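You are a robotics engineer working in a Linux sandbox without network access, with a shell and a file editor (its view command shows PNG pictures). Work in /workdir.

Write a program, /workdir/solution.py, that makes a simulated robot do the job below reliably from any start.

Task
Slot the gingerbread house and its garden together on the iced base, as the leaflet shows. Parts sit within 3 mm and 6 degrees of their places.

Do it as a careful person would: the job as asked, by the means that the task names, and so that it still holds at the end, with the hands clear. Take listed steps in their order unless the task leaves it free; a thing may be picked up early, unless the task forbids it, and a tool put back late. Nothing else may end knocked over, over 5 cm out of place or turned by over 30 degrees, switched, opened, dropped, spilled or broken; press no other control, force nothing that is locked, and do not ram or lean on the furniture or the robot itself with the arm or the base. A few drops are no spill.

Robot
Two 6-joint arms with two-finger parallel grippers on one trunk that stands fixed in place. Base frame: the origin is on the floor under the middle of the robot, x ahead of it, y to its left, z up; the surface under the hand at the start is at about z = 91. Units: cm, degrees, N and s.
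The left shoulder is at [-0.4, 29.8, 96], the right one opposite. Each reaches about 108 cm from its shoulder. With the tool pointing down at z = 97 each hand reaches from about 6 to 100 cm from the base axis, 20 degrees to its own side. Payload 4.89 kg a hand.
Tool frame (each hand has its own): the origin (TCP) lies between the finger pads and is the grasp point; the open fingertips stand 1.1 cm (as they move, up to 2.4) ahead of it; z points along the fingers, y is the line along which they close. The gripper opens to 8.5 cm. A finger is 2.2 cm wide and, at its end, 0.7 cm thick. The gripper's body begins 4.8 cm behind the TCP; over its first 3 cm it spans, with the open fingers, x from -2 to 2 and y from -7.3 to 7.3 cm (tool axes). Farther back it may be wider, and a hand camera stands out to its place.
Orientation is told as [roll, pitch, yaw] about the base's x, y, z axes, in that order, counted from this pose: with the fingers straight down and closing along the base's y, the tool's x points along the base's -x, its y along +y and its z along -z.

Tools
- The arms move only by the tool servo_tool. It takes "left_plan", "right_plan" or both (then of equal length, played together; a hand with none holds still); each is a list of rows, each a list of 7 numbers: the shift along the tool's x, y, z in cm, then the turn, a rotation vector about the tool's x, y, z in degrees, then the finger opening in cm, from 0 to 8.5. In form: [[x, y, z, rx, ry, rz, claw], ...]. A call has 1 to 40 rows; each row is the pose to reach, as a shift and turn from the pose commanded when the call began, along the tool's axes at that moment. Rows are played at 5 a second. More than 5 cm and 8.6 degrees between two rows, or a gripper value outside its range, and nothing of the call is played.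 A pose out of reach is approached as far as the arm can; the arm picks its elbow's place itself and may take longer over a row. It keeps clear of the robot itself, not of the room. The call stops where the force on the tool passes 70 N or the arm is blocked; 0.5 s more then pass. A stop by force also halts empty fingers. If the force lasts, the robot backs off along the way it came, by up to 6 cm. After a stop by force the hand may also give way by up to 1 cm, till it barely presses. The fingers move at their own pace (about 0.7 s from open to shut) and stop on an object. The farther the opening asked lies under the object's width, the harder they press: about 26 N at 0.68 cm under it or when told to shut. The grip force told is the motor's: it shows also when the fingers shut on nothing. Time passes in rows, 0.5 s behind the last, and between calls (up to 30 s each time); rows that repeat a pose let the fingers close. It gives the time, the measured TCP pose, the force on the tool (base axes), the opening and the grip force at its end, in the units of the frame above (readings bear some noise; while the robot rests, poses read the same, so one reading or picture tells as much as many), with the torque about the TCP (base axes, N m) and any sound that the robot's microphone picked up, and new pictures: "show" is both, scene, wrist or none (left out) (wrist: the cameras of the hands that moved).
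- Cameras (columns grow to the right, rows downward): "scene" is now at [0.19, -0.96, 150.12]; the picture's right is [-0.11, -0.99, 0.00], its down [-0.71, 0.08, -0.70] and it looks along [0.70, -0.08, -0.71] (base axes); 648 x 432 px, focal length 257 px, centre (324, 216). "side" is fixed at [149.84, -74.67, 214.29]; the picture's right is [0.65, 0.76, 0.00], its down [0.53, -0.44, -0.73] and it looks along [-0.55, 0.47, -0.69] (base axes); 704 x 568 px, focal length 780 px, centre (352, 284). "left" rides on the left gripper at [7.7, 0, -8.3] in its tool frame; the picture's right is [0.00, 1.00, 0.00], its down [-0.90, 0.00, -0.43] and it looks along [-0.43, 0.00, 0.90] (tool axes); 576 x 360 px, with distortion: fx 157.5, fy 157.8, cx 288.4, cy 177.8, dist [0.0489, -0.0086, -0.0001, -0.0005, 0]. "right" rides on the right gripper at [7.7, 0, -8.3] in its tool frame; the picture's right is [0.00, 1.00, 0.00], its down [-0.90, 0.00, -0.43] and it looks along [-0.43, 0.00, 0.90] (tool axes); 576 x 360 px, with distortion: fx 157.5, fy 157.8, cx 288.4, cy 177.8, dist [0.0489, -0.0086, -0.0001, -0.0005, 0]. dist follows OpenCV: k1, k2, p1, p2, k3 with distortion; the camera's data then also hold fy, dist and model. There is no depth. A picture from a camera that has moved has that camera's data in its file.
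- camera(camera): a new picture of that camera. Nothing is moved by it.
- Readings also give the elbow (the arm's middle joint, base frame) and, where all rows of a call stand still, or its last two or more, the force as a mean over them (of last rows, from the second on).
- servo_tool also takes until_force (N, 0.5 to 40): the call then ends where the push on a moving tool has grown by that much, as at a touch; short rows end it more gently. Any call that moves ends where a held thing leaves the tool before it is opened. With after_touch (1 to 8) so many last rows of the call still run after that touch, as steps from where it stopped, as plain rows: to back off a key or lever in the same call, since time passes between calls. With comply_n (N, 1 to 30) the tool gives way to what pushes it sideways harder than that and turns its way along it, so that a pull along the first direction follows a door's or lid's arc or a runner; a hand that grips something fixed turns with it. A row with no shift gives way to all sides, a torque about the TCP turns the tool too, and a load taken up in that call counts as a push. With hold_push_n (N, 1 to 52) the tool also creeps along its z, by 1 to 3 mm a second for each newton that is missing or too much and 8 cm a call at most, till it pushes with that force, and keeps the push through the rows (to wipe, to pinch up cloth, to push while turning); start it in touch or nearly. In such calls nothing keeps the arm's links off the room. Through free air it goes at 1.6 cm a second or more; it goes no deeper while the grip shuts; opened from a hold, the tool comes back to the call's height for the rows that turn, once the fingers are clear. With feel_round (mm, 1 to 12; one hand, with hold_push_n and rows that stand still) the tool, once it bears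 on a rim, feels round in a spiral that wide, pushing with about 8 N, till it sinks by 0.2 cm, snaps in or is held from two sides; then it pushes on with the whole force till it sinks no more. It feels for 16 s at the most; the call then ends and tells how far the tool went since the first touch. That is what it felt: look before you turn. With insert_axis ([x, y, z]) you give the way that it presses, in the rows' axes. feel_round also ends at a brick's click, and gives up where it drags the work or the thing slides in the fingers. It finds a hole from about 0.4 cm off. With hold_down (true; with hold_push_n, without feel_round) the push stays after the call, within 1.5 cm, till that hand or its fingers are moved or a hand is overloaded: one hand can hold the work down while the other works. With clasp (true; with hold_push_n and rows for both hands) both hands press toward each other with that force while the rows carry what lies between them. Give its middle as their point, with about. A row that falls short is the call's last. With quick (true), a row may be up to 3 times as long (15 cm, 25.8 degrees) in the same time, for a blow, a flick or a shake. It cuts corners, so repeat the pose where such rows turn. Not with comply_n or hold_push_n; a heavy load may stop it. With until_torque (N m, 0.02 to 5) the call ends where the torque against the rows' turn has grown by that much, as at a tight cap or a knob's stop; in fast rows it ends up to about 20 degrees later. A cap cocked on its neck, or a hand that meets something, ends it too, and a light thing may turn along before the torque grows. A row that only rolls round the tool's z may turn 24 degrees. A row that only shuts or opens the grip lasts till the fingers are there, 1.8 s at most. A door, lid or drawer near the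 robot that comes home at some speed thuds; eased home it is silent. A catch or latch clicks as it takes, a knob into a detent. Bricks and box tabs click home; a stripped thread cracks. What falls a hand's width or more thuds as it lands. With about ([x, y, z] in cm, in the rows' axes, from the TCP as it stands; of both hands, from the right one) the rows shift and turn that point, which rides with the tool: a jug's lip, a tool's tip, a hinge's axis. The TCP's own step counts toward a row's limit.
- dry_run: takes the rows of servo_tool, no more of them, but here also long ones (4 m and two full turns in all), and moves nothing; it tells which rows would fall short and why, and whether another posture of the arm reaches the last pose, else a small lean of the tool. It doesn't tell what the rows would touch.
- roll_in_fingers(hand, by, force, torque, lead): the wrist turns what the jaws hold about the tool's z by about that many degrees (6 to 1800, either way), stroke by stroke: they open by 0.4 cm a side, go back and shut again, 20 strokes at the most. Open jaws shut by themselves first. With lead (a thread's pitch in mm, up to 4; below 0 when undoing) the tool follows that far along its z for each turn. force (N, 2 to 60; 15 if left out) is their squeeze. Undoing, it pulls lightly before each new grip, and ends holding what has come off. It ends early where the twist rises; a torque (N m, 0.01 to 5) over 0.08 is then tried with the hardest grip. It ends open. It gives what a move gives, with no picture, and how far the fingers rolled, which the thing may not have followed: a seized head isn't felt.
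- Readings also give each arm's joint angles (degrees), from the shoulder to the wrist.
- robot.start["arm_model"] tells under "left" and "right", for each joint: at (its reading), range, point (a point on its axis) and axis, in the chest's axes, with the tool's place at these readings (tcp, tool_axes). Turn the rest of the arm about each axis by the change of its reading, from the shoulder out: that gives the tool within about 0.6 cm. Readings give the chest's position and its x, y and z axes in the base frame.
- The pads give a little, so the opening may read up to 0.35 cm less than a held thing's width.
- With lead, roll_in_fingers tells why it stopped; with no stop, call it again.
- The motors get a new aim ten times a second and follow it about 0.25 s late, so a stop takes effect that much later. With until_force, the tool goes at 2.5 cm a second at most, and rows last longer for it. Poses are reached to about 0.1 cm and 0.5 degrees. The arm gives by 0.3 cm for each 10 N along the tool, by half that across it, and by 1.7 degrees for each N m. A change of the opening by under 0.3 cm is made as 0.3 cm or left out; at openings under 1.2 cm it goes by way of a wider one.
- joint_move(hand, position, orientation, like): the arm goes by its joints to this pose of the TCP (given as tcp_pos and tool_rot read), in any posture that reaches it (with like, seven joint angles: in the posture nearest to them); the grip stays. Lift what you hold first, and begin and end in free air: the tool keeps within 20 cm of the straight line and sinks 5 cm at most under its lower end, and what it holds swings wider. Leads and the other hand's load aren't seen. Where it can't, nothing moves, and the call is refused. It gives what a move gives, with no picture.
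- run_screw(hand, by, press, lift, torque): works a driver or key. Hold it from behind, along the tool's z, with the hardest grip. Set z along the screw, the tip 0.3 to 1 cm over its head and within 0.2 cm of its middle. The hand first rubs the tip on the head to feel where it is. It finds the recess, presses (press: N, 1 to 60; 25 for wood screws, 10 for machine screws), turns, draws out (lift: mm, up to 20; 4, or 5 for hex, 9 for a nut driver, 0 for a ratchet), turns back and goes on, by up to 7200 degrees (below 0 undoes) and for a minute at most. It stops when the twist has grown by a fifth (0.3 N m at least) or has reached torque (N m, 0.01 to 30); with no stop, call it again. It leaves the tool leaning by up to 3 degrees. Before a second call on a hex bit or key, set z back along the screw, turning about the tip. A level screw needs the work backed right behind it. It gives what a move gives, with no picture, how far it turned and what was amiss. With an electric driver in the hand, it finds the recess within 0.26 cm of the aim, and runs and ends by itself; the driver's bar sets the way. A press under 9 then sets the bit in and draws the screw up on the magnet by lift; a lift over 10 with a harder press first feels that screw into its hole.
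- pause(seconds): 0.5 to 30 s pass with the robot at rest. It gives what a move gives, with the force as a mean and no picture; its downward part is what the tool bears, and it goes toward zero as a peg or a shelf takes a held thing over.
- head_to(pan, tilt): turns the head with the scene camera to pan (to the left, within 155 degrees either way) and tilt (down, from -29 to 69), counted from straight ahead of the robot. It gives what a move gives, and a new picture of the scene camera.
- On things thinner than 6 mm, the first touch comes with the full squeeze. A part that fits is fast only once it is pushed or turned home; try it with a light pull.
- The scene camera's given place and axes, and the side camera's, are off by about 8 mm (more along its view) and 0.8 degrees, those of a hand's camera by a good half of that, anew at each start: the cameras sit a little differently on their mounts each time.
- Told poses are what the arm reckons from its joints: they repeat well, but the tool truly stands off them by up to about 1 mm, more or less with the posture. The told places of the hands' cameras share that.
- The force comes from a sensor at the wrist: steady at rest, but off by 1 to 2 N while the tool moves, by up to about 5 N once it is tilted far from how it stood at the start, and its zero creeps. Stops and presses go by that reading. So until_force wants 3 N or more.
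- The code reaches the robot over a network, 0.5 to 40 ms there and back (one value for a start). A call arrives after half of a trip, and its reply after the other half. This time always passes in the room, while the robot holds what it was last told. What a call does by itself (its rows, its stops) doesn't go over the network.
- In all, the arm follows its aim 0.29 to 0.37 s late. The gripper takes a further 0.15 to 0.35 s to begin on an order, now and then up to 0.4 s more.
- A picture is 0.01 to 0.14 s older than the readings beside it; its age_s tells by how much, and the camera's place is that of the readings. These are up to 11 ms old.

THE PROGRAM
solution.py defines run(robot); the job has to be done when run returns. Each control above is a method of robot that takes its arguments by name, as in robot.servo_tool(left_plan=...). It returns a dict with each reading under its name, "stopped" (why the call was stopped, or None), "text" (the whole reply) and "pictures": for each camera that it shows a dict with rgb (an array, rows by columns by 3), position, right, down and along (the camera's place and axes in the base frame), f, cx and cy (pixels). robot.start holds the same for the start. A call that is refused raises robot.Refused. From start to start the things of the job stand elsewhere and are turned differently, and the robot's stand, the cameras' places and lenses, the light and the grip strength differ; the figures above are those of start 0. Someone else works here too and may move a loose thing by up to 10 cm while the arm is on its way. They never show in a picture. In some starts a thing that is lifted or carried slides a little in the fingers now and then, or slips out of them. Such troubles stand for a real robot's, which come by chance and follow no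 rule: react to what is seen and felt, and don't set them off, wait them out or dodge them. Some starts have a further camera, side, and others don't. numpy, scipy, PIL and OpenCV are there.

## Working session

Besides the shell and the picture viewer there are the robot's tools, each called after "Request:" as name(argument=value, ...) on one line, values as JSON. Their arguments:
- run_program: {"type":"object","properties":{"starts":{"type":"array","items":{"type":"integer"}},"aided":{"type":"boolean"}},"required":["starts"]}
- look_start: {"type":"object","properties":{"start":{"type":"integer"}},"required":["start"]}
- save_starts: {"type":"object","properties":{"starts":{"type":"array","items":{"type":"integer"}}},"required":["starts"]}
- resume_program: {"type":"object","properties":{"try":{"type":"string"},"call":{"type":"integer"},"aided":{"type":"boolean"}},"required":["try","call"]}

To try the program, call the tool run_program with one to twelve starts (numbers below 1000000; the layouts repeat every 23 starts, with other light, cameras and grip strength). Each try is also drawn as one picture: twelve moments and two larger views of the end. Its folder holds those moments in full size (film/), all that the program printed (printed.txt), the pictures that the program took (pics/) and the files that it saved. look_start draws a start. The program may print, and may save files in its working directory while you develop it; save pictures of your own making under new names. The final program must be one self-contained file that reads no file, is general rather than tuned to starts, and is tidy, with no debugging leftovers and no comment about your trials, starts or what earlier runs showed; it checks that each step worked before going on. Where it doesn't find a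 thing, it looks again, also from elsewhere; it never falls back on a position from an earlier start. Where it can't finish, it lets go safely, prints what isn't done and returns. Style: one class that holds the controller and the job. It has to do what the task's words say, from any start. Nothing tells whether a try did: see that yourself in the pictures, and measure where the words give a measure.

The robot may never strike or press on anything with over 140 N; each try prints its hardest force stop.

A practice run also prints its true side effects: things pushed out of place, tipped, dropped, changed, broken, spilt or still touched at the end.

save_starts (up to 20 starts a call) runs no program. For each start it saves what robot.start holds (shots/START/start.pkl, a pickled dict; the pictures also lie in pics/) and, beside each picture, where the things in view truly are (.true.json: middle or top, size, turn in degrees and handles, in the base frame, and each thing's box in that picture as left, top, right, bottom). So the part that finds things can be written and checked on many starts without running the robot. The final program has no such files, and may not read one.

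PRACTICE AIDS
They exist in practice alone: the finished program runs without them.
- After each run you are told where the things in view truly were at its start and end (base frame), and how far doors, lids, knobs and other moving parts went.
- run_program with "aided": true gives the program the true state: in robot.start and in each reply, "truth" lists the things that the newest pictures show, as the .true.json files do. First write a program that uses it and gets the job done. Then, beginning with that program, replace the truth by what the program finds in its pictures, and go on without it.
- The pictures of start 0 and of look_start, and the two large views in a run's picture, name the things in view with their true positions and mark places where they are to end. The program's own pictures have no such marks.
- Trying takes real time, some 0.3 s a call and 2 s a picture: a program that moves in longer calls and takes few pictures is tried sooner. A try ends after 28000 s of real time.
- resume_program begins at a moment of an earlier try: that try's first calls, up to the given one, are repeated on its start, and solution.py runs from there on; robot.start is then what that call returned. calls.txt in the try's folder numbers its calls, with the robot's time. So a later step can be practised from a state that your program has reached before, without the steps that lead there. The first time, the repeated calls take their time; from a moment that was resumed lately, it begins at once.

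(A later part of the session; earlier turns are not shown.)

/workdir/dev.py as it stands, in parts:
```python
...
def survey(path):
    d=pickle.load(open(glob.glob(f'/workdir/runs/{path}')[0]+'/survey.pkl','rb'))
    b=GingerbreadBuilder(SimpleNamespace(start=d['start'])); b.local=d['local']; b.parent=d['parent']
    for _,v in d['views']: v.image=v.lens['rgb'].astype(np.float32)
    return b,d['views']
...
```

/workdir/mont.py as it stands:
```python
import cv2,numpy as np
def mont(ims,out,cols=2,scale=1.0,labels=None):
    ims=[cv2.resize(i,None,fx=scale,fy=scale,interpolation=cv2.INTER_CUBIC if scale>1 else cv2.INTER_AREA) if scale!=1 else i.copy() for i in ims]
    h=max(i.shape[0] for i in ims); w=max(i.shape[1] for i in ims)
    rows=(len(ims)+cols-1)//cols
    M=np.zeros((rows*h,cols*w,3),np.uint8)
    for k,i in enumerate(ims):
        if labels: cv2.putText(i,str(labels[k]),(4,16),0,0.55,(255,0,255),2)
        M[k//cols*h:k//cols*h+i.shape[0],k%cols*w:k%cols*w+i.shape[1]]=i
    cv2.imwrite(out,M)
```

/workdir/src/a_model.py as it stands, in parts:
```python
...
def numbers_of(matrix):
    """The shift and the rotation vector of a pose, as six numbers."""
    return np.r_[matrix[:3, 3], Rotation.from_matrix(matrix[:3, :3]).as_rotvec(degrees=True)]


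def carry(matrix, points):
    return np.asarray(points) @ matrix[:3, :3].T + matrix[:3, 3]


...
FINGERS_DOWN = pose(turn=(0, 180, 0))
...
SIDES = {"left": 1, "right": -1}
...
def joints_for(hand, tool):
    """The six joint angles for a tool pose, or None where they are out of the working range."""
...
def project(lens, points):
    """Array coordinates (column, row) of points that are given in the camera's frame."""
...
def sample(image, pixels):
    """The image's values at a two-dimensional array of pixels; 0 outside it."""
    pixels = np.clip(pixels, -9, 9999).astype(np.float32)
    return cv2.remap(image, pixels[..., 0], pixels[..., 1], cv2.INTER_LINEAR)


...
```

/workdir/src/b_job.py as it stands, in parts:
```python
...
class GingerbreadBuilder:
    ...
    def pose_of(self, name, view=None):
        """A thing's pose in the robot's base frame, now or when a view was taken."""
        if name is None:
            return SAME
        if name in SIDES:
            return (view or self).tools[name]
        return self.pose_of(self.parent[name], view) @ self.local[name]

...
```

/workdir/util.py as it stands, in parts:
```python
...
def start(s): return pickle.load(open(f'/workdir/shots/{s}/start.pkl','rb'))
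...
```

Request:
run_program(starts=[1,2,3,7,8,10,14,17,18,19,20,22])

```text
start 1: the program ran to its end; ended at 136 s after 42 calls; force stops 0; side effects: none; picture: runs/010_start1/film.png
truly, at the start (base frame, cm): iced base middle [65.8, 7.9, 93.4], turned -88.0 degrees; window gable middle [84.9, 34.3, 99.1], turned -87.0 degrees; door gable middle [80.4, 34.1, 99.1], turned -87.0 degrees; gingerbread wall middle [75.9, 33.8, 95.5], turned -87.0 degrees; gingerbread roof middle [56.7, 30.2, 93.5], turned -76.0 degrees; gingerbread wall middle [71.4, 33.6, 95.5], turned -87.0 degrees; gingerbread roof middle [57.1, -22.8, 93.4], turned 60.0 degrees; candy stick middle [71.1, -21.5, 93.6], turned 3.0 degrees; lower tree half middle [84.2, -15.8, 96.9], turned -87.0 degrees; lower tree half middle [84.8, -25.8, 96.9], turned -87.0 degrees; pointed tree half middle [88.4, -15.6, 97.4], turned -87.0 degrees; pointed tree half middle [89.0, -25.5, 97.4], turned -87.0 degrees; gingerbread fence middle [80.0, -16.0, 94.8], turned -87.0 degrees; gingerbread fence middle [80.6, -26.0, 94.8], turned -87.0 degrees; red lollipop middle [88.3, -7.8, 93.0], turned 52.0 degrees; yellow lollipop middle [81.2, -7.7, 93.0], turned 8.0 degrees
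truly, at the end (base frame, cm): iced base middle [65.8, 7.9, 93.4], turned -88.0 degrees; window gable middle [84.9, 34.3, 99.1], turned -87.0 degrees; door gable middle [80.4, 34.1, 99.1], turned -87.0 degrees; gingerbread wall middle [75.9, 33.8, 95.5], turned -87.0 degrees; gingerbread roof middle [56.7, 30.2, 93.5], turned -76.0 degrees; gingerbread wall middle [71.4, 33.6, 95.5], turned -87.0 degrees; gingerbread roof middle [57.1, -22.8, 93.4], turned 60.0 degrees; candy stick middle [71.1, -21.5, 93.6], turned 3.0 degrees; lower tree half middle [84.2, -15.8, 96.9], turned -87.0 degrees; lower tree half middle [84.8, -25.8, 96.9], turned -87.0 degrees; pointed tree half middle [88.4, -15.6, 97.4], turned -87.0 degrees; pointed tree half middle [89.0, -25.5, 97.4], turned -87.0 degrees; gingerbread fence middle [80.0, -16.0, 94.8], turned -87.0 degrees; gingerbread fence middle [80.6, -26.0, 94.8], turned -87.0 degrees; red lollipop middle [88.3, -7.8, 93.0], turned 52.0 degrees; yellow lollipop middle [81.2, -7.7, 93.0], turned 8.0 degrees
board 0.5143655 [ 83.6  35.2  92.2   0.    0.  -89.5] 0.511513519
base 0.73502374 [ 66.4   8.2  94.6  -0.   -0.  -90. ] 0.724863263
17

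start 2: the program ran to its end; ended at 142 s after 42 calls; force stops 0; side effects: none; picture: runs/010_start2/film.png
truly, at the start (base frame, cm): iced base middle [68.5, 1.5, 93.4], turned -89.0 degrees; window gable middle [82.5, 29.3, 99.1], turned -89.0 degrees; door gable middle [78.0, 29.2, 99.1], turned -89.0 degrees; gingerbread wall middle [73.5, 29.1, 95.5], turned -89.0 degrees; gingerbread roof middle [48.5, 5.5, 93.1], turned -20.0 degrees; gingerbread wall middle [69.0, 29.0, 95.5], turned -89.0 degrees; gingerbread roof middle [50.3, -22.2, 93.1], turned 7.0 degrees; candy stick middle [66.5, -26.0, 93.6], turned 1.0 degrees; lower tree half middle [79.8, -20.8, 96.9], turned -89.0 degrees; lower tree half middle [80.0, -30.8, 96.9], turned -89.0 degrees; pointed tree half middle [84.0, -20.7, 97.4], turned -89.0 degrees; pointed tree half middle [84.2, -30.7, 97.4], turned -89.0 degrees; gingerbread fence middle [75.6, -20.9, 94.8], turned -89.0 degrees; gingerbread fence middle [75.8, -30.8, 94.8], turned -89.0 degrees; red lollipop middle [85.6, -39.5, 91.8], turned -104.0 degrees; yellow lollipop middle [52.2, -11.9, 92.5], turned 121.0 degrees
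truly, at the end (base frame, cm): iced base middle [68.5, 1.5, 93.4], turned -89.0 degrees; window gable middle [82.5, 29.3, 99.1], turned -89.0 degrees; door gable middle [78.0, 29.2, 99.1], turned -89.0 degrees; gingerbread wall middle [73.5, 29.1, 95.5], turned -89.0 degrees; gingerbread roof middle [48.5, 5.5, 93.1], turned -20.0 degrees; gingerbread wall middle [69.0, 29.0, 95.5], turned -89.0 degrees; gingerbread roof middle [50.3, -22.2, 93.1], turned 7.0 degrees; candy stick middle [66.5, -26.0, 93.6], turned 1.0 degrees; lower tree half middle [79.8, -20.8, 96.9], turned -89.0 degrees; lower tree half middle [80.0, -30.8, 96.9], turned -89.0 degrees; pointed tree half middle [84.0, -20.7, 97.4], turned -89.0 degrees; pointed tree half middle [84.2, -30.7, 97.4], turned -89.0 degrees; gingerbread fence middle [75.6, -20.9, 94.8], turned -89.0 degrees; gingerbread fence middle [75.8, -30.8, 94.8], turned -89.0 degrees; red lollipop middle [85.6, -39.5, 91.8], turned -104.0 degrees; yellow lollipop middle [52.2, -11.9, 92.5], turned 121.0 degrees
board 0.51954126 [ 76.4  28.8  92.2   0.    0.  -88. ] 0.5501186259999999
base 0.71022004 [ 68.    1.   94.6   0.    0.  -87. ] 0.7640437170000001
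17

start 3: the program ran to its end; ended at 137 s after 42 calls; force stops 0; side effects: none; picture: runs/010_start3/film.png
truly, at the start (base frame, cm): iced base middle [44.4, 17.0, 93.2], turned 113.0 degrees; window gable middle [82.6, 37.8, 99.1], turned -99.0 degrees; door gable middle [78.1, 38.5, 99.1], turned -99.0 degrees; gingerbread wall middle [73.7, 39.1, 95.5], turned -99.0 degrees; gingerbread roof middle [57.2, 46.8, 93.5], turned 141.0 degrees; gingerbread wall middle [69.2, 39.8, 95.5], turned -99.0 degrees; gingerbread roof middle [44.0, -11.9, 93.5], turned -127.0 degrees; candy stick middle [57.7, -14.1, 93.6], turned -9.0 degrees; lower tree half middle [71.7, -11.1, 96.9], turned -99.0 degrees; lower tree half middle [70.2, -21.0, 96.9], turned -99.0 degrees; pointed tree half middle [75.9, -11.7, 97.4], turned -99.0 degrees; pointed tree half middle [74.4, -21.6, 97.4], turned -99.0 degrees; gingerbread fence middle [67.6, -10.5, 94.8], turned -99.0 degrees; gingerbread fence middle [66.1, -20.4, 94.8], turned -99.0 degrees; red lollipop middle [68.5, 8.3, 93.0], turned 156.0 degrees; yellow lollipop middle [73.9, -1.2, 93.0], turned -123.0 degrees
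truly, at the end (base frame, cm): iced base middle [44.4, 17.0, 93.2], turned 113.0 degrees; window gable middle [82.6, 37.8, 99.1], turned -99.0 degrees; door gable middle [78.1, 38.5, 99.1], turned -99.0 degrees; gingerbread wall middle [73.7, 39.1, 95.5], turned -99.0 degrees; gingerbread roof middle [57.2, 46.8, 93.5], turned 141.0 degrees; gingerbread wall middle [69.2, 39.8, 95.5], turned -99.0 degrees; gingerbread roof middle [44.0, -11.9, 93.5], turned -127.0 degrees; candy stick middle [57.7, -14.1, 93.6], turned -9.0 degrees; lower tree half middle [71.7, -11.1, 96.9], turned -99.0 degrees; lower tree half middle [70.2, -21.0, 96.9], turned -99.0 degrees; pointed tree half middle [75.9, -11.7, 97.4], turned -99.0 degrees; pointed tree half middle [74.4, -21.6, 97.4], turned -99.0 degrees; gingerbread fence middle [67.6, -10.5, 94.8], turned -99.0 degrees; gingerbread fence middle [66.1, -20.4, 94.8], turned -99.0 degrees; red lollipop middle [68.5, 8.3, 93.0], turned 156.0 degrees; yellow lollipop middle [73.9, -1.2, 93.0], turned -123.0 degrees
board 0.60991776 [ 76.4  39.6  92.2  -0.   -0.  -98.5] 0.6315689630000001
base 0.7354493 [ 42.8  18.2  94.6   0.    0.  114. ] 0.8894583309999999
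17

start 7: the program ran to its end; ended at 133 s after 40 calls; force stops 0; side effects: none; picture: runs/010_start7/film.png
truly, at the start (base frame, cm): iced base middle [48.8, 2.7, 93.4], turned 39.0 degrees; window gable middle [80.8, 29.4, 99.1], turned -92.0 degrees; door gable middle [76.3, 29.6, 99.1], turned -92.0 degrees; gingerbread wall middle [71.8, 29.7, 95.5], turned -92.0 degrees; gingerbread roof middle [57.1, 33.1, 93.5], turned -131.0 degrees; gingerbread wall middle [67.3, 29.9, 95.5], turned -92.0 degrees; gingerbread roof middle [51.5, -30.5, 93.5], turned 105.0 degrees; candy stick middle [61.8, -24.9, 93.6], turned -2.0 degrees; lower tree half middle [75.4, -20.4, 96.9], turned -92.0 degrees; lower tree half middle [75.0, -30.4, 96.9], turned -92.0 degrees; pointed tree half middle [79.6, -20.6, 97.4], turned -92.0 degrees; pointed tree half middle [79.2, -30.6, 97.4], turned -92.0 degrees; gingerbread fence middle [71.2, -20.3, 94.8], turned -92.0 degrees; gingerbread fence middle [70.8, -30.3, 94.8], turned -92.0 degrees; red lollipop middle [83.1, -15.0, 94.2], turned -167.0 degrees; yellow lollipop middle [79.5, 2.9, 93.0], turned 147.0 degrees
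truly, at the end (base frame, cm): iced base middle [48.8, 2.7, 93.4], turned 39.0 degrees; window gable middle [80.8, 29.4, 99.1], turned -92.0 degrees; door gable middle [76.3, 29.6, 99.1], turned -92.0 degrees; gingerbread wall middle [71.8, 29.7, 95.5], turned -92.0 degrees; gingerbread roof middle [57.1, 33.1, 93.5], turned -131.0 degrees; gingerbread wall middle [67.3, 29.9, 95.5], turned -92.0 degrees; gingerbread roof middle [51.5, -30.5, 93.5], turned 105.0 degrees; candy stick middle [61.8, -24.9, 93.6], turned -2.0 degrees; lower tree half middle [75.4, -20.4, 96.9], turned -92.0 degrees; lower tree half middle [75.0, -30.4, 96.9], turned -92.0 degrees; pointed tree half middle [79.6, -20.6, 97.4], turned -92.0 degrees; pointed tree half middle [79.2, -30.6, 97.4], turned -92.0 degrees; gingerbread fence middle [71.2, -20.3, 94.8], turned -92.0 degrees; gingerbread fence middle [70.8, -30.3, 94.8], turned -92.0 degrees; red lollipop middle [83.1, -15.0, 94.2], turned -167.0 degrees; yellow lollipop middle [79.5, 2.9, 93.0], turned 147.0 degrees
board 0.45739368 [ 78.4  29.6  92.2  -0.   -0.  -95.5] 0.5329207069999999
base 0.76644754 [47.6  2.2 94.6  0.   0.  39. ] 0.7430247320000001
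17

start 8: the program ran to its end; ended at 140 s after 49 calls; force stops 0; side effects: pressed on island top with the arm or base; picture: runs/010_start8/film.png
truly, at the start (base frame, cm): iced base middle [64.7, 15.5, 93.4], turned 87.0 degrees; window gable middle [73.2, 43.6, 99.1], turned -85.0 degrees; door gable middle [68.7, 43.2, 99.1], turned -85.0 degrees; gingerbread wall middle [64.2, 42.8, 95.5], turned -85.0 degrees; gingerbread roof middle [52.9, 40.3, 93.5], turned 7.0 degrees; gingerbread wall middle [59.7, 42.5, 95.5], turned -85.0 degrees; gingerbread roof middle [42.1, -3.6, 93.0], turned -154.0 degrees; candy stick middle [60.8, -12.6, 93.6], turned 5.0 degrees; lower tree half middle [73.8, -6.6, 96.9], turned -85.0 degrees; lower tree half middle [74.6, -16.5, 96.9], turned -85.0 degrees; pointed tree half middle [77.9, -6.2, 97.4], turned -85.0 degrees; pointed tree half middle [78.7, -16.2, 97.4], turned -85.0 degrees; gingerbread fence middle [69.6, -6.9, 94.8], turned -85.0 degrees; gingerbread fence middle [70.4, -16.9, 94.8], turned -85.0 degrees; red lollipop middle [78.5, -24.5, 94.2], turned 119.0 degrees; yellow lollipop middle [48.1, 9.6, 93.0], turned 32.0 degrees
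truly, at the end (base frame, cm): iced base middle [64.7, 15.5, 93.4], turned 87.0 degrees; window gable middle [73.2, 43.6, 99.1], turned -85.0 degrees; door gable middle [68.7, 43.2, 99.1], turned -85.0 degrees; gingerbread wall middle [64.2, 42.8, 95.5], turned -85.0 degrees; gingerbread roof middle [52.9, 40.3, 93.5], turned 7.0 degrees; gingerbread wall middle [59.7, 42.5, 95.5], turned -85.0 degrees; gingerbread roof middle [42.1, -3.6, 93.0], turned -154.0 degrees; candy stick middle [60.8, -12.6, 93.6], turned 5.0 degrees; lower tree half middle [73.8, -6.6, 96.9], turned -85.0 degrees; lower tree half middle [74.6, -16.5, 96.9], turned -85.0 degrees; pointed tree half middle [77.9, -6.2, 97.4], turned -85.0 degrees; pointed tree half middle [78.7, -16.2, 97.4], turned -85.0 degrees; gingerbread fence middle [69.6, -6.9, 94.8], turned -85.0 degrees; gingerbread fence middle [70.4, -16.9, 94.8], turned -85.0 degrees; red lollipop middle [78.5, -24.5, 94.2], turned 119.0 degrees; yellow lollipop middle [48.1, 9.6, 93.0], turned 32.0 degrees
board 0.63853025 [ 69.6  42.8  92.2   0.    0.  -85. ] 0.5199711730000001
base 0.7075113 [65.6 15.  94.6  0.   0.  87. ] 0.7253256090000001
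17

start 10: the program ran to its end; ended at 141 s after 42 calls; force stops 0; side effects: none; picture: runs/010_start10/film.png
truly, at the start (base frame, cm): iced base middle [60.6, 6.8, 93.4], turned -158.0 degrees; window gable middle [76.2, 32.9, 99.1], turned -92.0 degrees; door gable middle [71.7, 33.1, 99.1], turned -92.0 degrees; gingerbread wall middle [67.2, 33.2, 95.5], turned -92.0 degrees; gingerbread roof middle [48.3, 42.5, 93.5], turned -46.0 degrees; gingerbread wall middle [62.7, 33.3, 95.5], turned -92.0 degrees; gingerbread roof middle [82.3, -24.2, 93.0], turned 1.0 degrees; candy stick middle [57.8, -21.6, 93.6], turned -2.0 degrees; lower tree half middle [71.3, -16.9, 96.9], turned -92.0 degrees; lower tree half middle [71.0, -26.9, 96.9], turned -92.0 degrees; pointed tree half middle [75.5, -17.1, 97.4], turned -92.0 degrees; pointed tree half middle [75.2, -27.1, 97.4], turned -92.0 degrees; gingerbread fence middle [67.1, -16.8, 94.8], turned -92.0 degrees; gingerbread fence middle [66.8, -26.8, 94.8], turned -92.0 degrees; red lollipop middle [54.1, -29.5, 93.0], turned -69.0 degrees; yellow lollipop middle [54.0, -34.8, 92.5], turned 175.0 degrees
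truly, at the end (base frame, cm): iced base middle [60.6, 6.8, 93.4], turned -158.0 degrees; window gable middle [76.2, 32.9, 99.1], turned -92.0 degrees; door gable middle [71.7, 33.1, 99.1], turned -92.0 degrees; gingerbread wall middle [67.2, 33.2, 95.5], turned -92.0 degrees; gingerbread roof middle [48.3, 42.5, 93.5], turned -46.0 degrees; gingerbread wall middle [62.7, 33.3, 95.5], turned -92.0 degrees; gingerbread roof middle [82.3, -24.2, 93.0], turned 1.0 degrees; candy stick middle [57.8, -21.6, 93.6], turned -2.0 degrees; lower tree half middle [71.3, -16.9, 96.9], turned -92.0 degrees; lower tree half middle [71.0, -26.9, 96.9], turned -92.0 degrees; pointed tree half middle [75.5, -17.1, 97.4], turned -92.0 degrees; pointed tree half middle [75.2, -27.1, 97.4], turned -92.0 degrees; gingerbread fence middle [67.1, -16.8, 94.8], turned -92.0 degrees; gingerbread fence middle [66.8, -26.8, 94.8], turned -92.0 degrees; red lollipop middle [54.1, -29.5, 93.0], turned -69.0 degrees; yellow lollipop middle [54.0, -34.8, 92.5], turned 175.0 degrees
board 0.59256047 [ 76.   33.6  92.2  -0.   -0.  -95.5] 0.609016645
base 0.7794762 [  61.2    7.    94.6   -0.    -0.  -159. ] 0.875079262
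17

start 14: the program ran to its end; ended at 136 s after 46 calls; force stops 0; side effects: none; picture: runs/010_start14/film.png
truly, at the start (base frame, cm): iced base middle [43.4, -0.6, 93.4], turned 119.0 degrees; window gable middle [73.3, 26.2, 99.1], turned -91.0 degrees; door gable middle [68.8, 26.4, 99.1], turned -91.0 degrees; gingerbread wall middle [64.3, 26.5, 95.5], turned -91.0 degrees; gingerbread roof middle [39.2, 29.3, 93.1], turned -109.0 degrees; gingerbread wall middle [59.8, 26.6, 95.5], turned -91.0 degrees; gingerbread roof middle [40.7, -30.2, 93.4], turned 105.0 degrees; candy stick middle [55.1, -28.3, 93.6], turned -1.0 degrees; lower tree half middle [68.6, -23.7, 96.9], turned -91.0 degrees; lower tree half middle [68.4, -33.7, 96.9], turned -91.0 degrees; pointed tree half middle [72.8, -23.8, 97.4], turned -91.0 degrees; pointed tree half middle [72.5, -33.7, 97.4], turned -92.0 degrees; gingerbread fence middle [64.4, -23.6, 94.8], turned -91.0 degrees; gingerbread fence middle [64.2, -33.6, 94.8], turned -91.0 degrees; red lollipop middle [75.3, -36.4, 93.8], turned 88.0 degrees; yellow lollipop middle [72.2, -4.9, 93.0], turned 129.0 degrees
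truly, at the end (base frame, cm): iced base middle [43.4, -0.6, 93.4], turned 119.0 degrees; window gable middle [73.3, 26.2, 99.1], turned -91.0 degrees; door gable middle [68.8, 26.4, 99.1], turned -91.0 degrees; gingerbread wall middle [64.3, 26.5, 95.5], turned -91.0 degrees; gingerbread roof middle [39.2, 29.3, 93.1], turned -109.0 degrees; gingerbread wall middle [59.8, 26.6, 95.5], turned -91.0 degrees; gingerbread roof middle [40.7, -30.2, 93.4], turned 105.0 degrees; candy stick middle [55.1, -28.3, 93.6], turned -1.0 degrees; lower tree half middle [68.6, -23.7, 96.9], turned -91.0 degrees; lower tree half middle [68.4, -33.7, 96.9], turned -91.0 degrees; pointed tree half middle [72.8, -23.8, 97.4], turned -91.0 degrees; pointed tree half middle [72.5, -33.7, 97.4], turned -92.0 degrees; gingerbread fence middle [64.4, -23.6, 94.8], turned -91.0 degrees; gingerbread fence middle [64.2, -33.6, 94.8], turned -91.0 degrees; red lollipop middle [75.3, -36.4, 93.8], turned 88.0 degrees; yellow lollipop middle [72.2, -4.9, 93.0], turned 129.0 degrees
board 0.5203383 [ 71.2  29.6  92.2  -0.   -0.  -94. ] 0.6544720499999999
base 0.7520456 [ 42.8   1.8  94.6   0.    0.  120. ] 0.90820352
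17

start 17: the program ran to its end; ended at 133 s after 42 calls; force stops 0; side effects: none; picture: runs/010_start17/film.png
truly, at the start (base frame, cm): iced base middle [54.7, 11.1, 93.3], turned -90.0 degrees; window gable middle [88.2, 32.9, 99.1], turned -94.0 degrees; door gable middle [83.7, 33.3, 99.1], turned -94.0 degrees; gingerbread wall middle [79.2, 33.6, 95.5], turned -94.0 degrees; gingerbread roof middle [64.5, 40.7, 93.5], turned 163.0 degrees; gingerbread wall middle [74.7, 33.9, 95.5], turned -94.0 degrees; gingerbread roof middle [56.8, -18.1, 93.5], turned -139.0 degrees; candy stick middle [67.4, -20.7, 93.6], turned -4.0 degrees; lower tree half middle [81.1, -16.7, 96.9], turned -94.0 degrees; lower tree half middle [80.4, -26.7, 96.9], turned -94.0 degrees; pointed tree half middle [85.3, -17.0, 97.4], turned -94.0 degrees; pointed tree half middle [84.6, -27.0, 97.4], turned -94.0 degrees; gingerbread fence middle [76.9, -16.4, 94.8], turned -94.0 degrees; gingerbread fence middle [76.2, -26.4, 94.8], turned -94.0 degrees; red lollipop middle [72.3, -10.1, 94.3], turned 173.0 degrees; yellow lollipop middle [74.7, -34.4, 94.2], turned 142.0 degrees
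truly, at the end (base frame, cm): iced base middle [54.7, 11.1, 93.3], turned -90.0 degrees; window gable middle [88.2, 32.9, 99.1], turned -94.0 degrees; door gable middle [83.7, 33.3, 99.1], turned -94.0 degrees; gingerbread wall middle [79.2, 33.6, 95.5], turned -94.0 degrees; gingerbread roof middle [64.5, 40.7, 93.5], turned 163.0 degrees; gingerbread wall middle [74.7, 33.9, 95.5], turned -94.0 degrees; gingerbread roof middle [56.8, -18.1, 93.5], turned -139.0 degrees; candy stick middle [67.4, -20.7, 93.6], turned -4.0 degrees; lower tree half middle [81.1, -16.7, 96.9], turned -94.0 degrees; lower tree half middle [80.4, -26.7, 96.9], turned -94.0 degrees; pointed tree half middle [85.3, -17.0, 97.4], turned -94.0 degrees; pointed tree half middle [84.6, -27.0, 97.4], turned -94.0 degrees; gingerbread fence middle [76.9, -16.4, 94.8], turned -94.0 degrees; gingerbread fence middle [76.2, -26.4, 94.8], turned -94.0 degrees; red lollipop middle [72.3, -10.1, 94.3], turned 173.0 degrees; yellow lollipop middle [74.7, -34.4, 94.2], turned 142.0 degrees
board 0.43649125 [ 86.   34.   92.2  -0.   -0.  -95.5] 0.554812925
base 0.621972 [ 54.8  11.8  94.6  -0.   -0.  -90. ] 0.7644605069999999
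17

start 18: the program ran to its end; ended at 136 s after 42 calls; force stops 0; side effects: none; picture: runs/010_start18/film.png
truly, at the start (base frame, cm): iced base middle [56.8, 12.1, 93.4], turned 11.0 degrees; window gable middle [82.0, 37.3, 99.1], turned -93.0 degrees; door gable middle [77.5, 37.6, 99.1], turned -93.0 degrees; gingerbread wall middle [73.0, 37.9, 95.5], turned -93.0 degrees; gingerbread roof middle [50.2, 39.2, 93.3], turned -156.0 degrees; gingerbread wall middle [68.5, 38.1, 95.5], turned -93.0 degrees; gingerbread roof middle [45.1, -14.8, 93.1], turned 154.0 degrees; candy stick middle [61.9, -16.6, 93.6], turned -3.0 degrees; lower tree half middle [75.6, -12.4, 96.9], turned -93.0 degrees; lower tree half middle [75.0, -22.4, 96.9], turned -93.0 degrees; pointed tree half middle [79.8, -12.6, 97.4], turned -93.0 degrees; pointed tree half middle [79.2, -22.6, 97.4], turned -93.0 degrees; gingerbread fence middle [71.4, -12.1, 94.8], turned -93.0 degrees; gingerbread fence middle [70.8, -22.1, 94.8], turned -93.0 degrees; red lollipop middle [80.4, 12.0, 93.0], turned -99.0 degrees; yellow lollipop middle [84.2, 4.4, 92.5], turned -85.0 degrees
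truly, at the end (base frame, cm): iced base middle [56.8, 12.1, 93.4], turned 11.0 degrees; window gable middle [82.0, 37.3, 99.1], turned -93.0 degrees; door gable middle [77.5, 37.6, 99.1], turned -93.0 degrees; gingerbread wall middle [73.0, 37.9, 95.5], turned -93.0 degrees; gingerbread roof middle [50.2, 39.2, 93.3], turned -156.0 degrees; gingerbread wall middle [68.5, 38.1, 95.5], turned -93.0 degrees; gingerbread roof middle [45.1, -14.8, 93.1], turned 154.0 degrees; candy stick middle [61.9, -16.6, 93.6], turned -3.0 degrees; lower tree half middle [75.6, -12.4, 96.9], turned -93.0 degrees; lower tree half middle [75.0, -22.4, 96.9], turned -93.0 degrees; pointed tree half middle [79.8, -12.6, 97.4], turned -93.0 degrees; pointed tree half middle [79.2, -22.6, 97.4], turned -93.0 degrees; gingerbread fence middle [71.4, -12.1, 94.8], turned -93.0 degrees; gingerbread fence middle [70.8, -22.1, 94.8], turned -93.0 degrees; red lollipop middle [80.4, 12.0, 93.0], turned -99.0 degrees; yellow lollipop middle [84.2, 4.4, 92.5], turned -85.0 degrees
board 0.46442717 [ 80.   37.2  92.2  -0.   -0.  -95.5] 0.518732822
base 0.77589124 [56.4 11.  94.6  0.   0.  12. ] 0.731341939
17

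start 19: the program ran to its end; ended at 135 s after 48 calls; force stops 0; side effects: pressed on island top with the arm or base; picture: runs/010_start19/film.png
truly, at the start (base frame, cm): iced base middle [42.4, -3.3, 93.4], turned 25.0 degrees; window gable middle [69.4, 25.6, 99.1], turned -81.0 degrees; door gable middle [65.0, 24.9, 99.1], turned -81.0 degrees; gingerbread wall middle [60.5, 24.2, 95.5], turned -81.0 degrees; gingerbread roof middle [44.5, 30.0, 93.5], turned -27.0 degrees; gingerbread wall middle [56.1, 23.6, 95.5], turned -81.0 degrees; gingerbread roof middle [45.6, -35.5, 93.3], turned -125.0 degrees; candy stick middle [60.9, -31.3, 93.6], turned 9.0 degrees; lower tree half middle [73.4, -24.4, 96.9], turned -81.0 degrees; lower tree half middle [74.9, -34.3, 96.9], turned -81.0 degrees; pointed tree half middle [77.6, -23.7, 97.4], turned -81.0 degrees; pointed tree half middle [79.1, -33.6, 97.4], turned -81.0 degrees; gingerbread fence middle [69.3, -25.0, 94.8], turned -81.0 degrees; gingerbread fence middle [70.8, -34.9, 94.8], turned -81.0 degrees; red lollipop middle [66.8, -16.6, 93.0], turned -117.0 degrees; yellow lollipop middle [59.4, -43.9, 92.6], turned 15.0 degrees
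truly, at the end (base frame, cm): iced base middle [42.4, -3.3, 93.4], turned 25.0 degrees; window gable middle [69.4, 25.6, 99.1], turned -81.0 degrees; door gable middle [65.0, 24.9, 99.1], turned -81.0 degrees; gingerbread wall middle [60.5, 24.2, 95.5], turned -81.0 degrees; gingerbread roof middle [44.5, 30.0, 93.5], turned -27.0 degrees; gingerbread wall middle [56.1, 23.6, 95.5], turned -81.0 degrees; gingerbread roof middle [45.6, -35.5, 93.3], turned -125.0 degrees; candy stick middle [60.9, -31.3, 93.6], turned 9.0 degrees; lower tree half middle [73.4, -24.4, 96.9], turned -81.0 degrees; lower tree half middle [74.9, -34.3, 96.9], turned -81.0 degrees; pointed tree half middle [77.6, -23.7, 97.4], turned -81.0 degrees; pointed tree half middle [79.1, -33.6, 97.4], turned -81.0 degrees; gingerbread fence middle [69.3, -25.0, 94.8], turned -81.0 degrees; gingerbread fence middle [70.8, -34.9, 94.8], turned -81.0 degrees; red lollipop middle [66.8, -16.6, 93.0], turned -117.0 degrees; yellow lollipop middle [59.4, -43.9, 92.6], turned 15.0 degrees
board 0.51202106 [ 69.6  24.8  92.2   0.    0.  -85. ] 0.685960767
base 0.8039716 [43.2 -3.8 94.6  0.   0.  24. ] 0.94263653
17

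start 20: the program ran to its end; ended at 132 s after 40 calls; force stops 0; side effects: none; picture: runs/010_start20/film.png
truly, at the start (base frame, cm): iced base middle [52.0, 19.3, 93.4], turned -15.0 degrees; window gable middle [81.4, 53.2, 99.1], turned -89.0 degrees; door gable middle [76.9, 53.1, 99.1], turned -89.0 degrees; gingerbread wall middle [72.4, 53.0, 95.5], turned -89.0 degrees; gingerbread roof middle [47.5, 48.7, 93.1], turned 134.0 degrees; gingerbread wall middle [67.9, 52.9, 95.5], turned -89.0 degrees; gingerbread roof middle [48.5, -6.2, 93.1], turned 61.0 degrees; candy stick middle [65.9, -2.2, 93.6], turned 1.0 degrees; lower tree half middle [79.2, 3.1, 96.9], turned -89.0 degrees; lower tree half middle [79.4, -6.9, 96.9], turned -89.0 degrees; pointed tree half middle [83.4, 3.2, 97.4], turned -89.0 degrees; pointed tree half middle [83.6, -6.8, 97.4], turned -89.0 degrees; gingerbread fence middle [75.0, 3.0, 94.8], turned -89.0 degrees; gingerbread fence middle [75.2, -7.0, 94.8], turned -89.0 degrees; red lollipop middle [69.4, -15.3, 94.2], turned 82.0 degrees; yellow lollipop middle [78.4, -14.5, 92.5], turned -112.0 degrees
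truly, at the end (base frame, cm): iced base middle [52.0, 19.3, 93.4], turned -15.0 degrees; window gable middle [81.4, 53.2, 99.1], turned -89.0 degrees; door gable middle [76.9, 53.1, 99.1], turned -89.0 degrees; gingerbread wall middle [72.4, 53.0, 95.5], turned -89.0 degrees; gingerbread roof middle [47.5, 48.7, 93.1], turned 134.0 degrees; gingerbread wall middle [67.9, 52.9, 95.5], turned -89.0 degrees; gingerbread roof middle [48.5, -6.2, 93.1], turned 61.0 degrees; candy stick middle [65.9, -2.2, 93.6], turned 1.0 degrees; lower tree half middle [79.2, 3.1, 96.9], turned -89.0 degrees; lower tree half middle [79.4, -6.9, 96.9], turned -89.0 degrees; pointed tree half middle [83.4, 3.2, 97.4], turned -89.0 degrees; pointed tree half middle [83.6, -6.8, 97.4], turned -89.0 degrees; gingerbread fence middle [75.0, 3.0, 94.8], turned -89.0 degrees; gingerbread fence middle [75.2, -7.0, 94.8], turned -89.0 degrees; red lollipop middle [69.4, -15.3, 94.2], turned 82.0 degrees; yellow lollipop middle [78.4, -14.5, 92.5], turned -112.0 degrees
board 0.42218247 [ 80.   52.4  92.2  -0.   -0.  -91. ] 0.551066458
base 0.7278742 [ 52.4  17.8  94.6   0.    0.  -15. ] 0.7697550150000001
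17

start 22: the program ran to its end; ended at 126 s after 39 calls; force stops 0; side effects: pressed on island top with the arm or base; picture: runs/010_start22/film.png
truly, at the start (base frame, cm): iced base middle [64.8, 3.3, 93.4], turned 88.0 degrees; window gable middle [72.7, 32.5, 99.1], turned -92.0 degrees; door gable middle [68.2, 32.6, 99.1], turned -92.0 degrees; gingerbread wall middle [63.7, 32.7, 95.5], turned -92.0 degrees; gingerbread roof middle [48.7, 40.9, 93.5], turned -167.0 degrees; gingerbread wall middle [59.2, 32.9, 95.5], turned -92.0 degrees; gingerbread roof middle [40.9, -23.1, 93.5], turned 145.0 degrees; candy stick middle [54.2, -22.0, 93.6], turned -2.0 degrees; lower tree half middle [67.7, -17.4, 96.9], turned -92.0 degrees; lower tree half middle [67.4, -27.4, 96.9], turned -92.0 degrees; pointed tree half middle [71.9, -17.5, 97.4], turned -92.0 degrees; pointed tree half middle [71.6, -27.5, 97.4], turned -92.0 degrees; gingerbread fence middle [63.5, -17.3, 94.8], turned -92.0 degrees; gingerbread fence middle [63.2, -27.3, 94.8], turned -92.0 degrees; red lollipop middle [47.1, 11.6, 93.0], turned -9.0 degrees; yellow lollipop middle [40.9, -6.7, 92.5], turned -140.0 degrees
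truly, at the end (base frame, cm): iced base middle [64.8, 3.3, 93.4], turned 88.0 degrees; window gable middle [72.7, 32.5, 99.1], turned -92.0 degrees; door gable middle [68.2, 32.6, 99.1], turned -92.0 degrees; gingerbread wall middle [63.7, 32.7, 95.5], turned -92.0 degrees; gingerbread roof middle [48.7, 40.9, 93.5], turned -167.0 degrees; gingerbread wall middle [59.2, 32.9, 95.5], turned -92.0 degrees; gingerbread roof middle [40.9, -23.1, 93.5], turned 145.0 degrees; candy stick middle [54.2, -22.0, 93.6], turned -2.0 degrees; lower tree half middle [67.7, -17.4, 96.9], turned -92.0 degrees; lower tree half middle [67.4, -27.4, 96.9], turned -92.0 degrees; pointed tree half middle [71.9, -17.5, 97.4], turned -92.0 degrees; pointed tree half middle [71.6, -27.5, 97.4], turned -92.0 degrees; gingerbread fence middle [63.5, -17.3, 94.8], turned -92.0 degrees; gingerbread fence middle [63.2, -27.3, 94.8], turned -92.0 degrees; red lollipop middle [47.1, 11.6, 93.0], turned -9.0 degrees; yellow lollipop middle [40.9, -6.7, 92.5], turned -140.0 degrees
board 0.5171548 [ 70.   32.8  92.2  -0.   -0.  -95.5] 0.556441935
base 0.6253288 [62.8  3.  94.6  0.   0.  84. ] 0.7799576909999999
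17
```

```bash
cd /workdir; cut -c1-200 runs/010_start22/calls.txt | head -42; ls runs/010_start22 runs/010_start22/film; python3 - <<'E'
from dev import *
ims=[]
for r in ('010_start8','010_start19','010_start22','010_start14'):
    b,V=survey(r); v=V[0][1]; ims.append(v.lens['rgb'][:,:,::-1]); print([joints_for(h,v.tools[h]) for h in SIDES])
mont(ims,'pics/a.png',2)
E
```

```text
1 6.3 s servo_tool
2 9.2 s servo_tool
3 10.2 s head_to
4 16.5 s servo_tool
5 17.6 s servo_tool
6 21.8 s servo_tool
7 23.0 s servo_tool
8 29.0 s servo_tool
9 30.1 s servo_tool
10 34.3 s servo_tool
11 35.4 s servo_tool
12 41.9 s servo_tool
13 46.2 s servo_tool
14 47.4 s servo_tool
15 50.6 s servo_tool
16 51.7 s servo_tool
17 56.1 s servo_tool
18 57.2 s servo_tool
19 61.2 s servo_tool
20 62.4 s servo_tool
21 67.4 s servo_tool
22 75.7 s servo_tool
23 76.8 s servo_tool
24 80.0 s servo_tool
25 81.2 s servo_tool
26 86.6 s servo_tool
27 87.7 s servo_tool
28 90.5 s servo_tool
29 91.7 s servo_tool
30 98.6 s servo_tool
31 103.3 s servo_tool
32 104.5 s servo_tool
33 109.9 s servo_tool
34 111.0 s servo_tool
35 114.3 s servo_tool
36 115.4 s servo_tool
37 119.5 s servo_tool
38 120.6 s servo_tool
39 125.9 s servo_tool
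runs/010_start22:
calls.txt
film
film.png
pics
printed.txt
solution.py
survey.pkl

runs/010_start22/film:
00_0s.png
01_10s.png
02_22s.png
03_34s.png
04_47s.png
05_61s.png
06_67s.png
07_81s.png
08_92s.png
09_104s.png
10_119s.png
11_126s.png
[array([-28.69, -11.06,  86.5 ,  75.57,  89.66, -12.49]), array([-28.99,  -9.44,  82.94,  73.61,  89.47,  -9.39])]
[array([-29.13,  -9.15,  80.72,  71.33,  89.73,  -7.53]), array([-29.28,  -8.37,  80.89,  72.67,  89.6 , -23.68])]
[array([-13.05, -11.59,  81.78,  70.1 ,  89.6 ,   0.95]), array([-28.6 , -10.03,  83.34,  73.24,  89.71, -12.  ])]
[array([-29.04,  -9.61,  79.68,  70.07,  89.29,  -7.74]), array([-29.31,  -7.55,  85.64,  78.46,  89.48, -15.61])]
```

View /workdir/runs/010_start22/film.png

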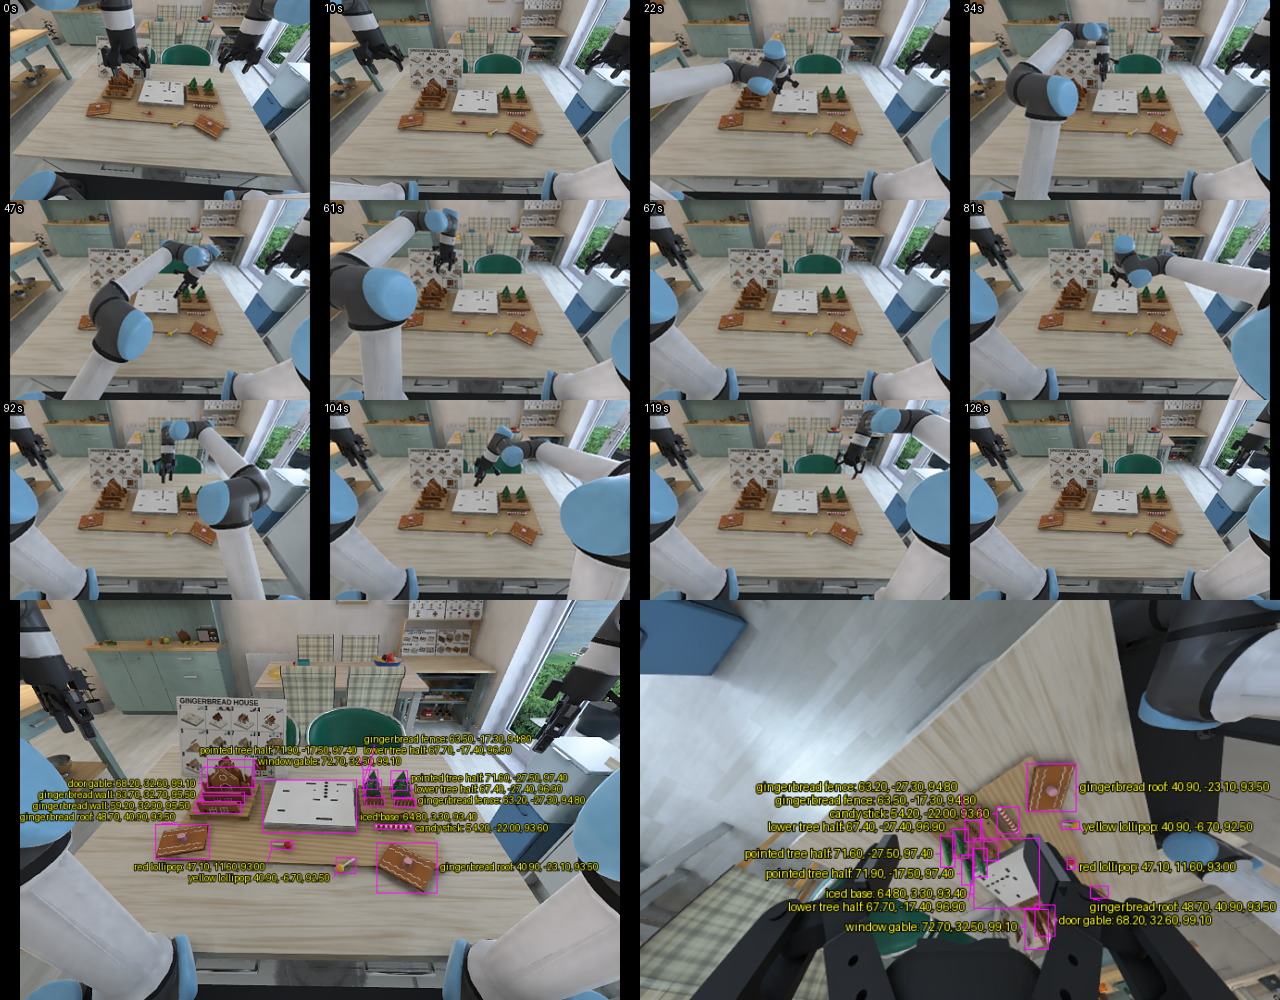

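```bash
cd /workdir; python3 - <<'E'
from dev import *
ims=[]
for s in (1,8,19,22,14,17):
    b,V=survey(f'010_start{s}'); v=V[0][1]
    print(s,[v.tools[h][:3,3] for h in SIDES],[numbers_of(v.tools[h]@FINGERS_DOWN)[3:] for h in SIDES])
    x,y=np.meshgrid(np.arange(125,0,-.33),np.arange(110,-90,-.33),indexing='ij')
    P=np.dstack([x,y,0*x+91]); im=sample(v.image,project(v.lens,carry(inv(b.pose_of(v.camera)),P)))[:,:,::-1].astype(np.uint8).copy()
    for X in range(10,125,10): cv2.line(im,(0,int((125-X)/.33)),(600,int((125-X)/.33)),(0,255,255),1); cv2.putText(im,str(X),(280,int((125-X)/.33)),0,.4,(0,0,255))
    ims.append(im)
mont(ims,'pics/a.png',3,labels=[1,8,19,22,14,17])
S=start(0); print(S['arm_model']['right'])
E
```

```text
1 [array([ 39.04,  64.01, 126.99]), array([ 38.99, -63.99, 126.99])] [array([ 0.1 ,  0.03, 29.8 ]), array([  0.03,   0.1 , -29.8 ])]
8 [array([ 47.45,  49.25, 123.38]), array([ 48.17, -49.79, 124.87])] [array([-0.27, -0.24, 16.2 ]), array([  0.46,  -0.28, -19.6 ])]
19 [array([ 47.81,  49.83, 126.1 ]), array([ 48.63, -50.35, 125.64])] [array([-0.33,  0.14, 21.6 ]), array([ 0.29, -0.31, -5.6 ])]
22 [array([ 46.38,  37.43, 126.69]), array([ 47.7 , -49.33, 124.89])] [array([-0.41,  0.05, 14.  ]), array([  0.3 ,  -0.04, -16.6 ])]
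14 [array([ 47.41,  49.32, 127.06]), array([ 50.1 , -51.14, 122.08])] [array([-0.67, -0.23, 21.3 ]), array([  0.34,  -0.55, -13.7 ])]
17 [array([ 39.  ,  63.98, 126.96]), array([ 38.99, -63.95, 127.06])] [array([-0.2 , -0.05, 29.7 ]), array([  0.03,   0.1 , -29.9 ])]
{'at': [-11.68, -18.65, 0.0, 98.57, 79.91, 90.06, -11.64], 'range': [[-170.0, 170.0], [-95.0, 112.0], [0.0, 0.0], [2.0, 164.0], [-66.0, 273.0], [-170.0, 170.0], [-175.0, 175.0]], 'point': [[6.0, -42.0, 0.0], [8.79, -28.49, 0.0], [8.79, -28.49, 0.0], [-7.16, -38.57, 40.27], [30.63, -46.38, 47.13], [33.2, -33.94, 47.13], [42.99, -35.97, 37.12]], 'axis': [[0.0, 0.0, 1.0], [0.2024, 0.9793, 0.0], [0.0, 0.0, 0.0], [0.2024, 0.9793, 0.0], [-0.2024, -0.9793, 0.0], [-0.9793, 0.2024, 0.0002], [-0.0004, -0.0009, -1.0]], 'slides': [False, False, False, False, False, False, False], 'tcp': [42.99, -35.98, 22.92], 'tool_axes': [[-1.0, 0.0007, 0.0004], [0.0007, 1.0, -0.0009], [-0.0004, -0.0009, -1.0]]}
```

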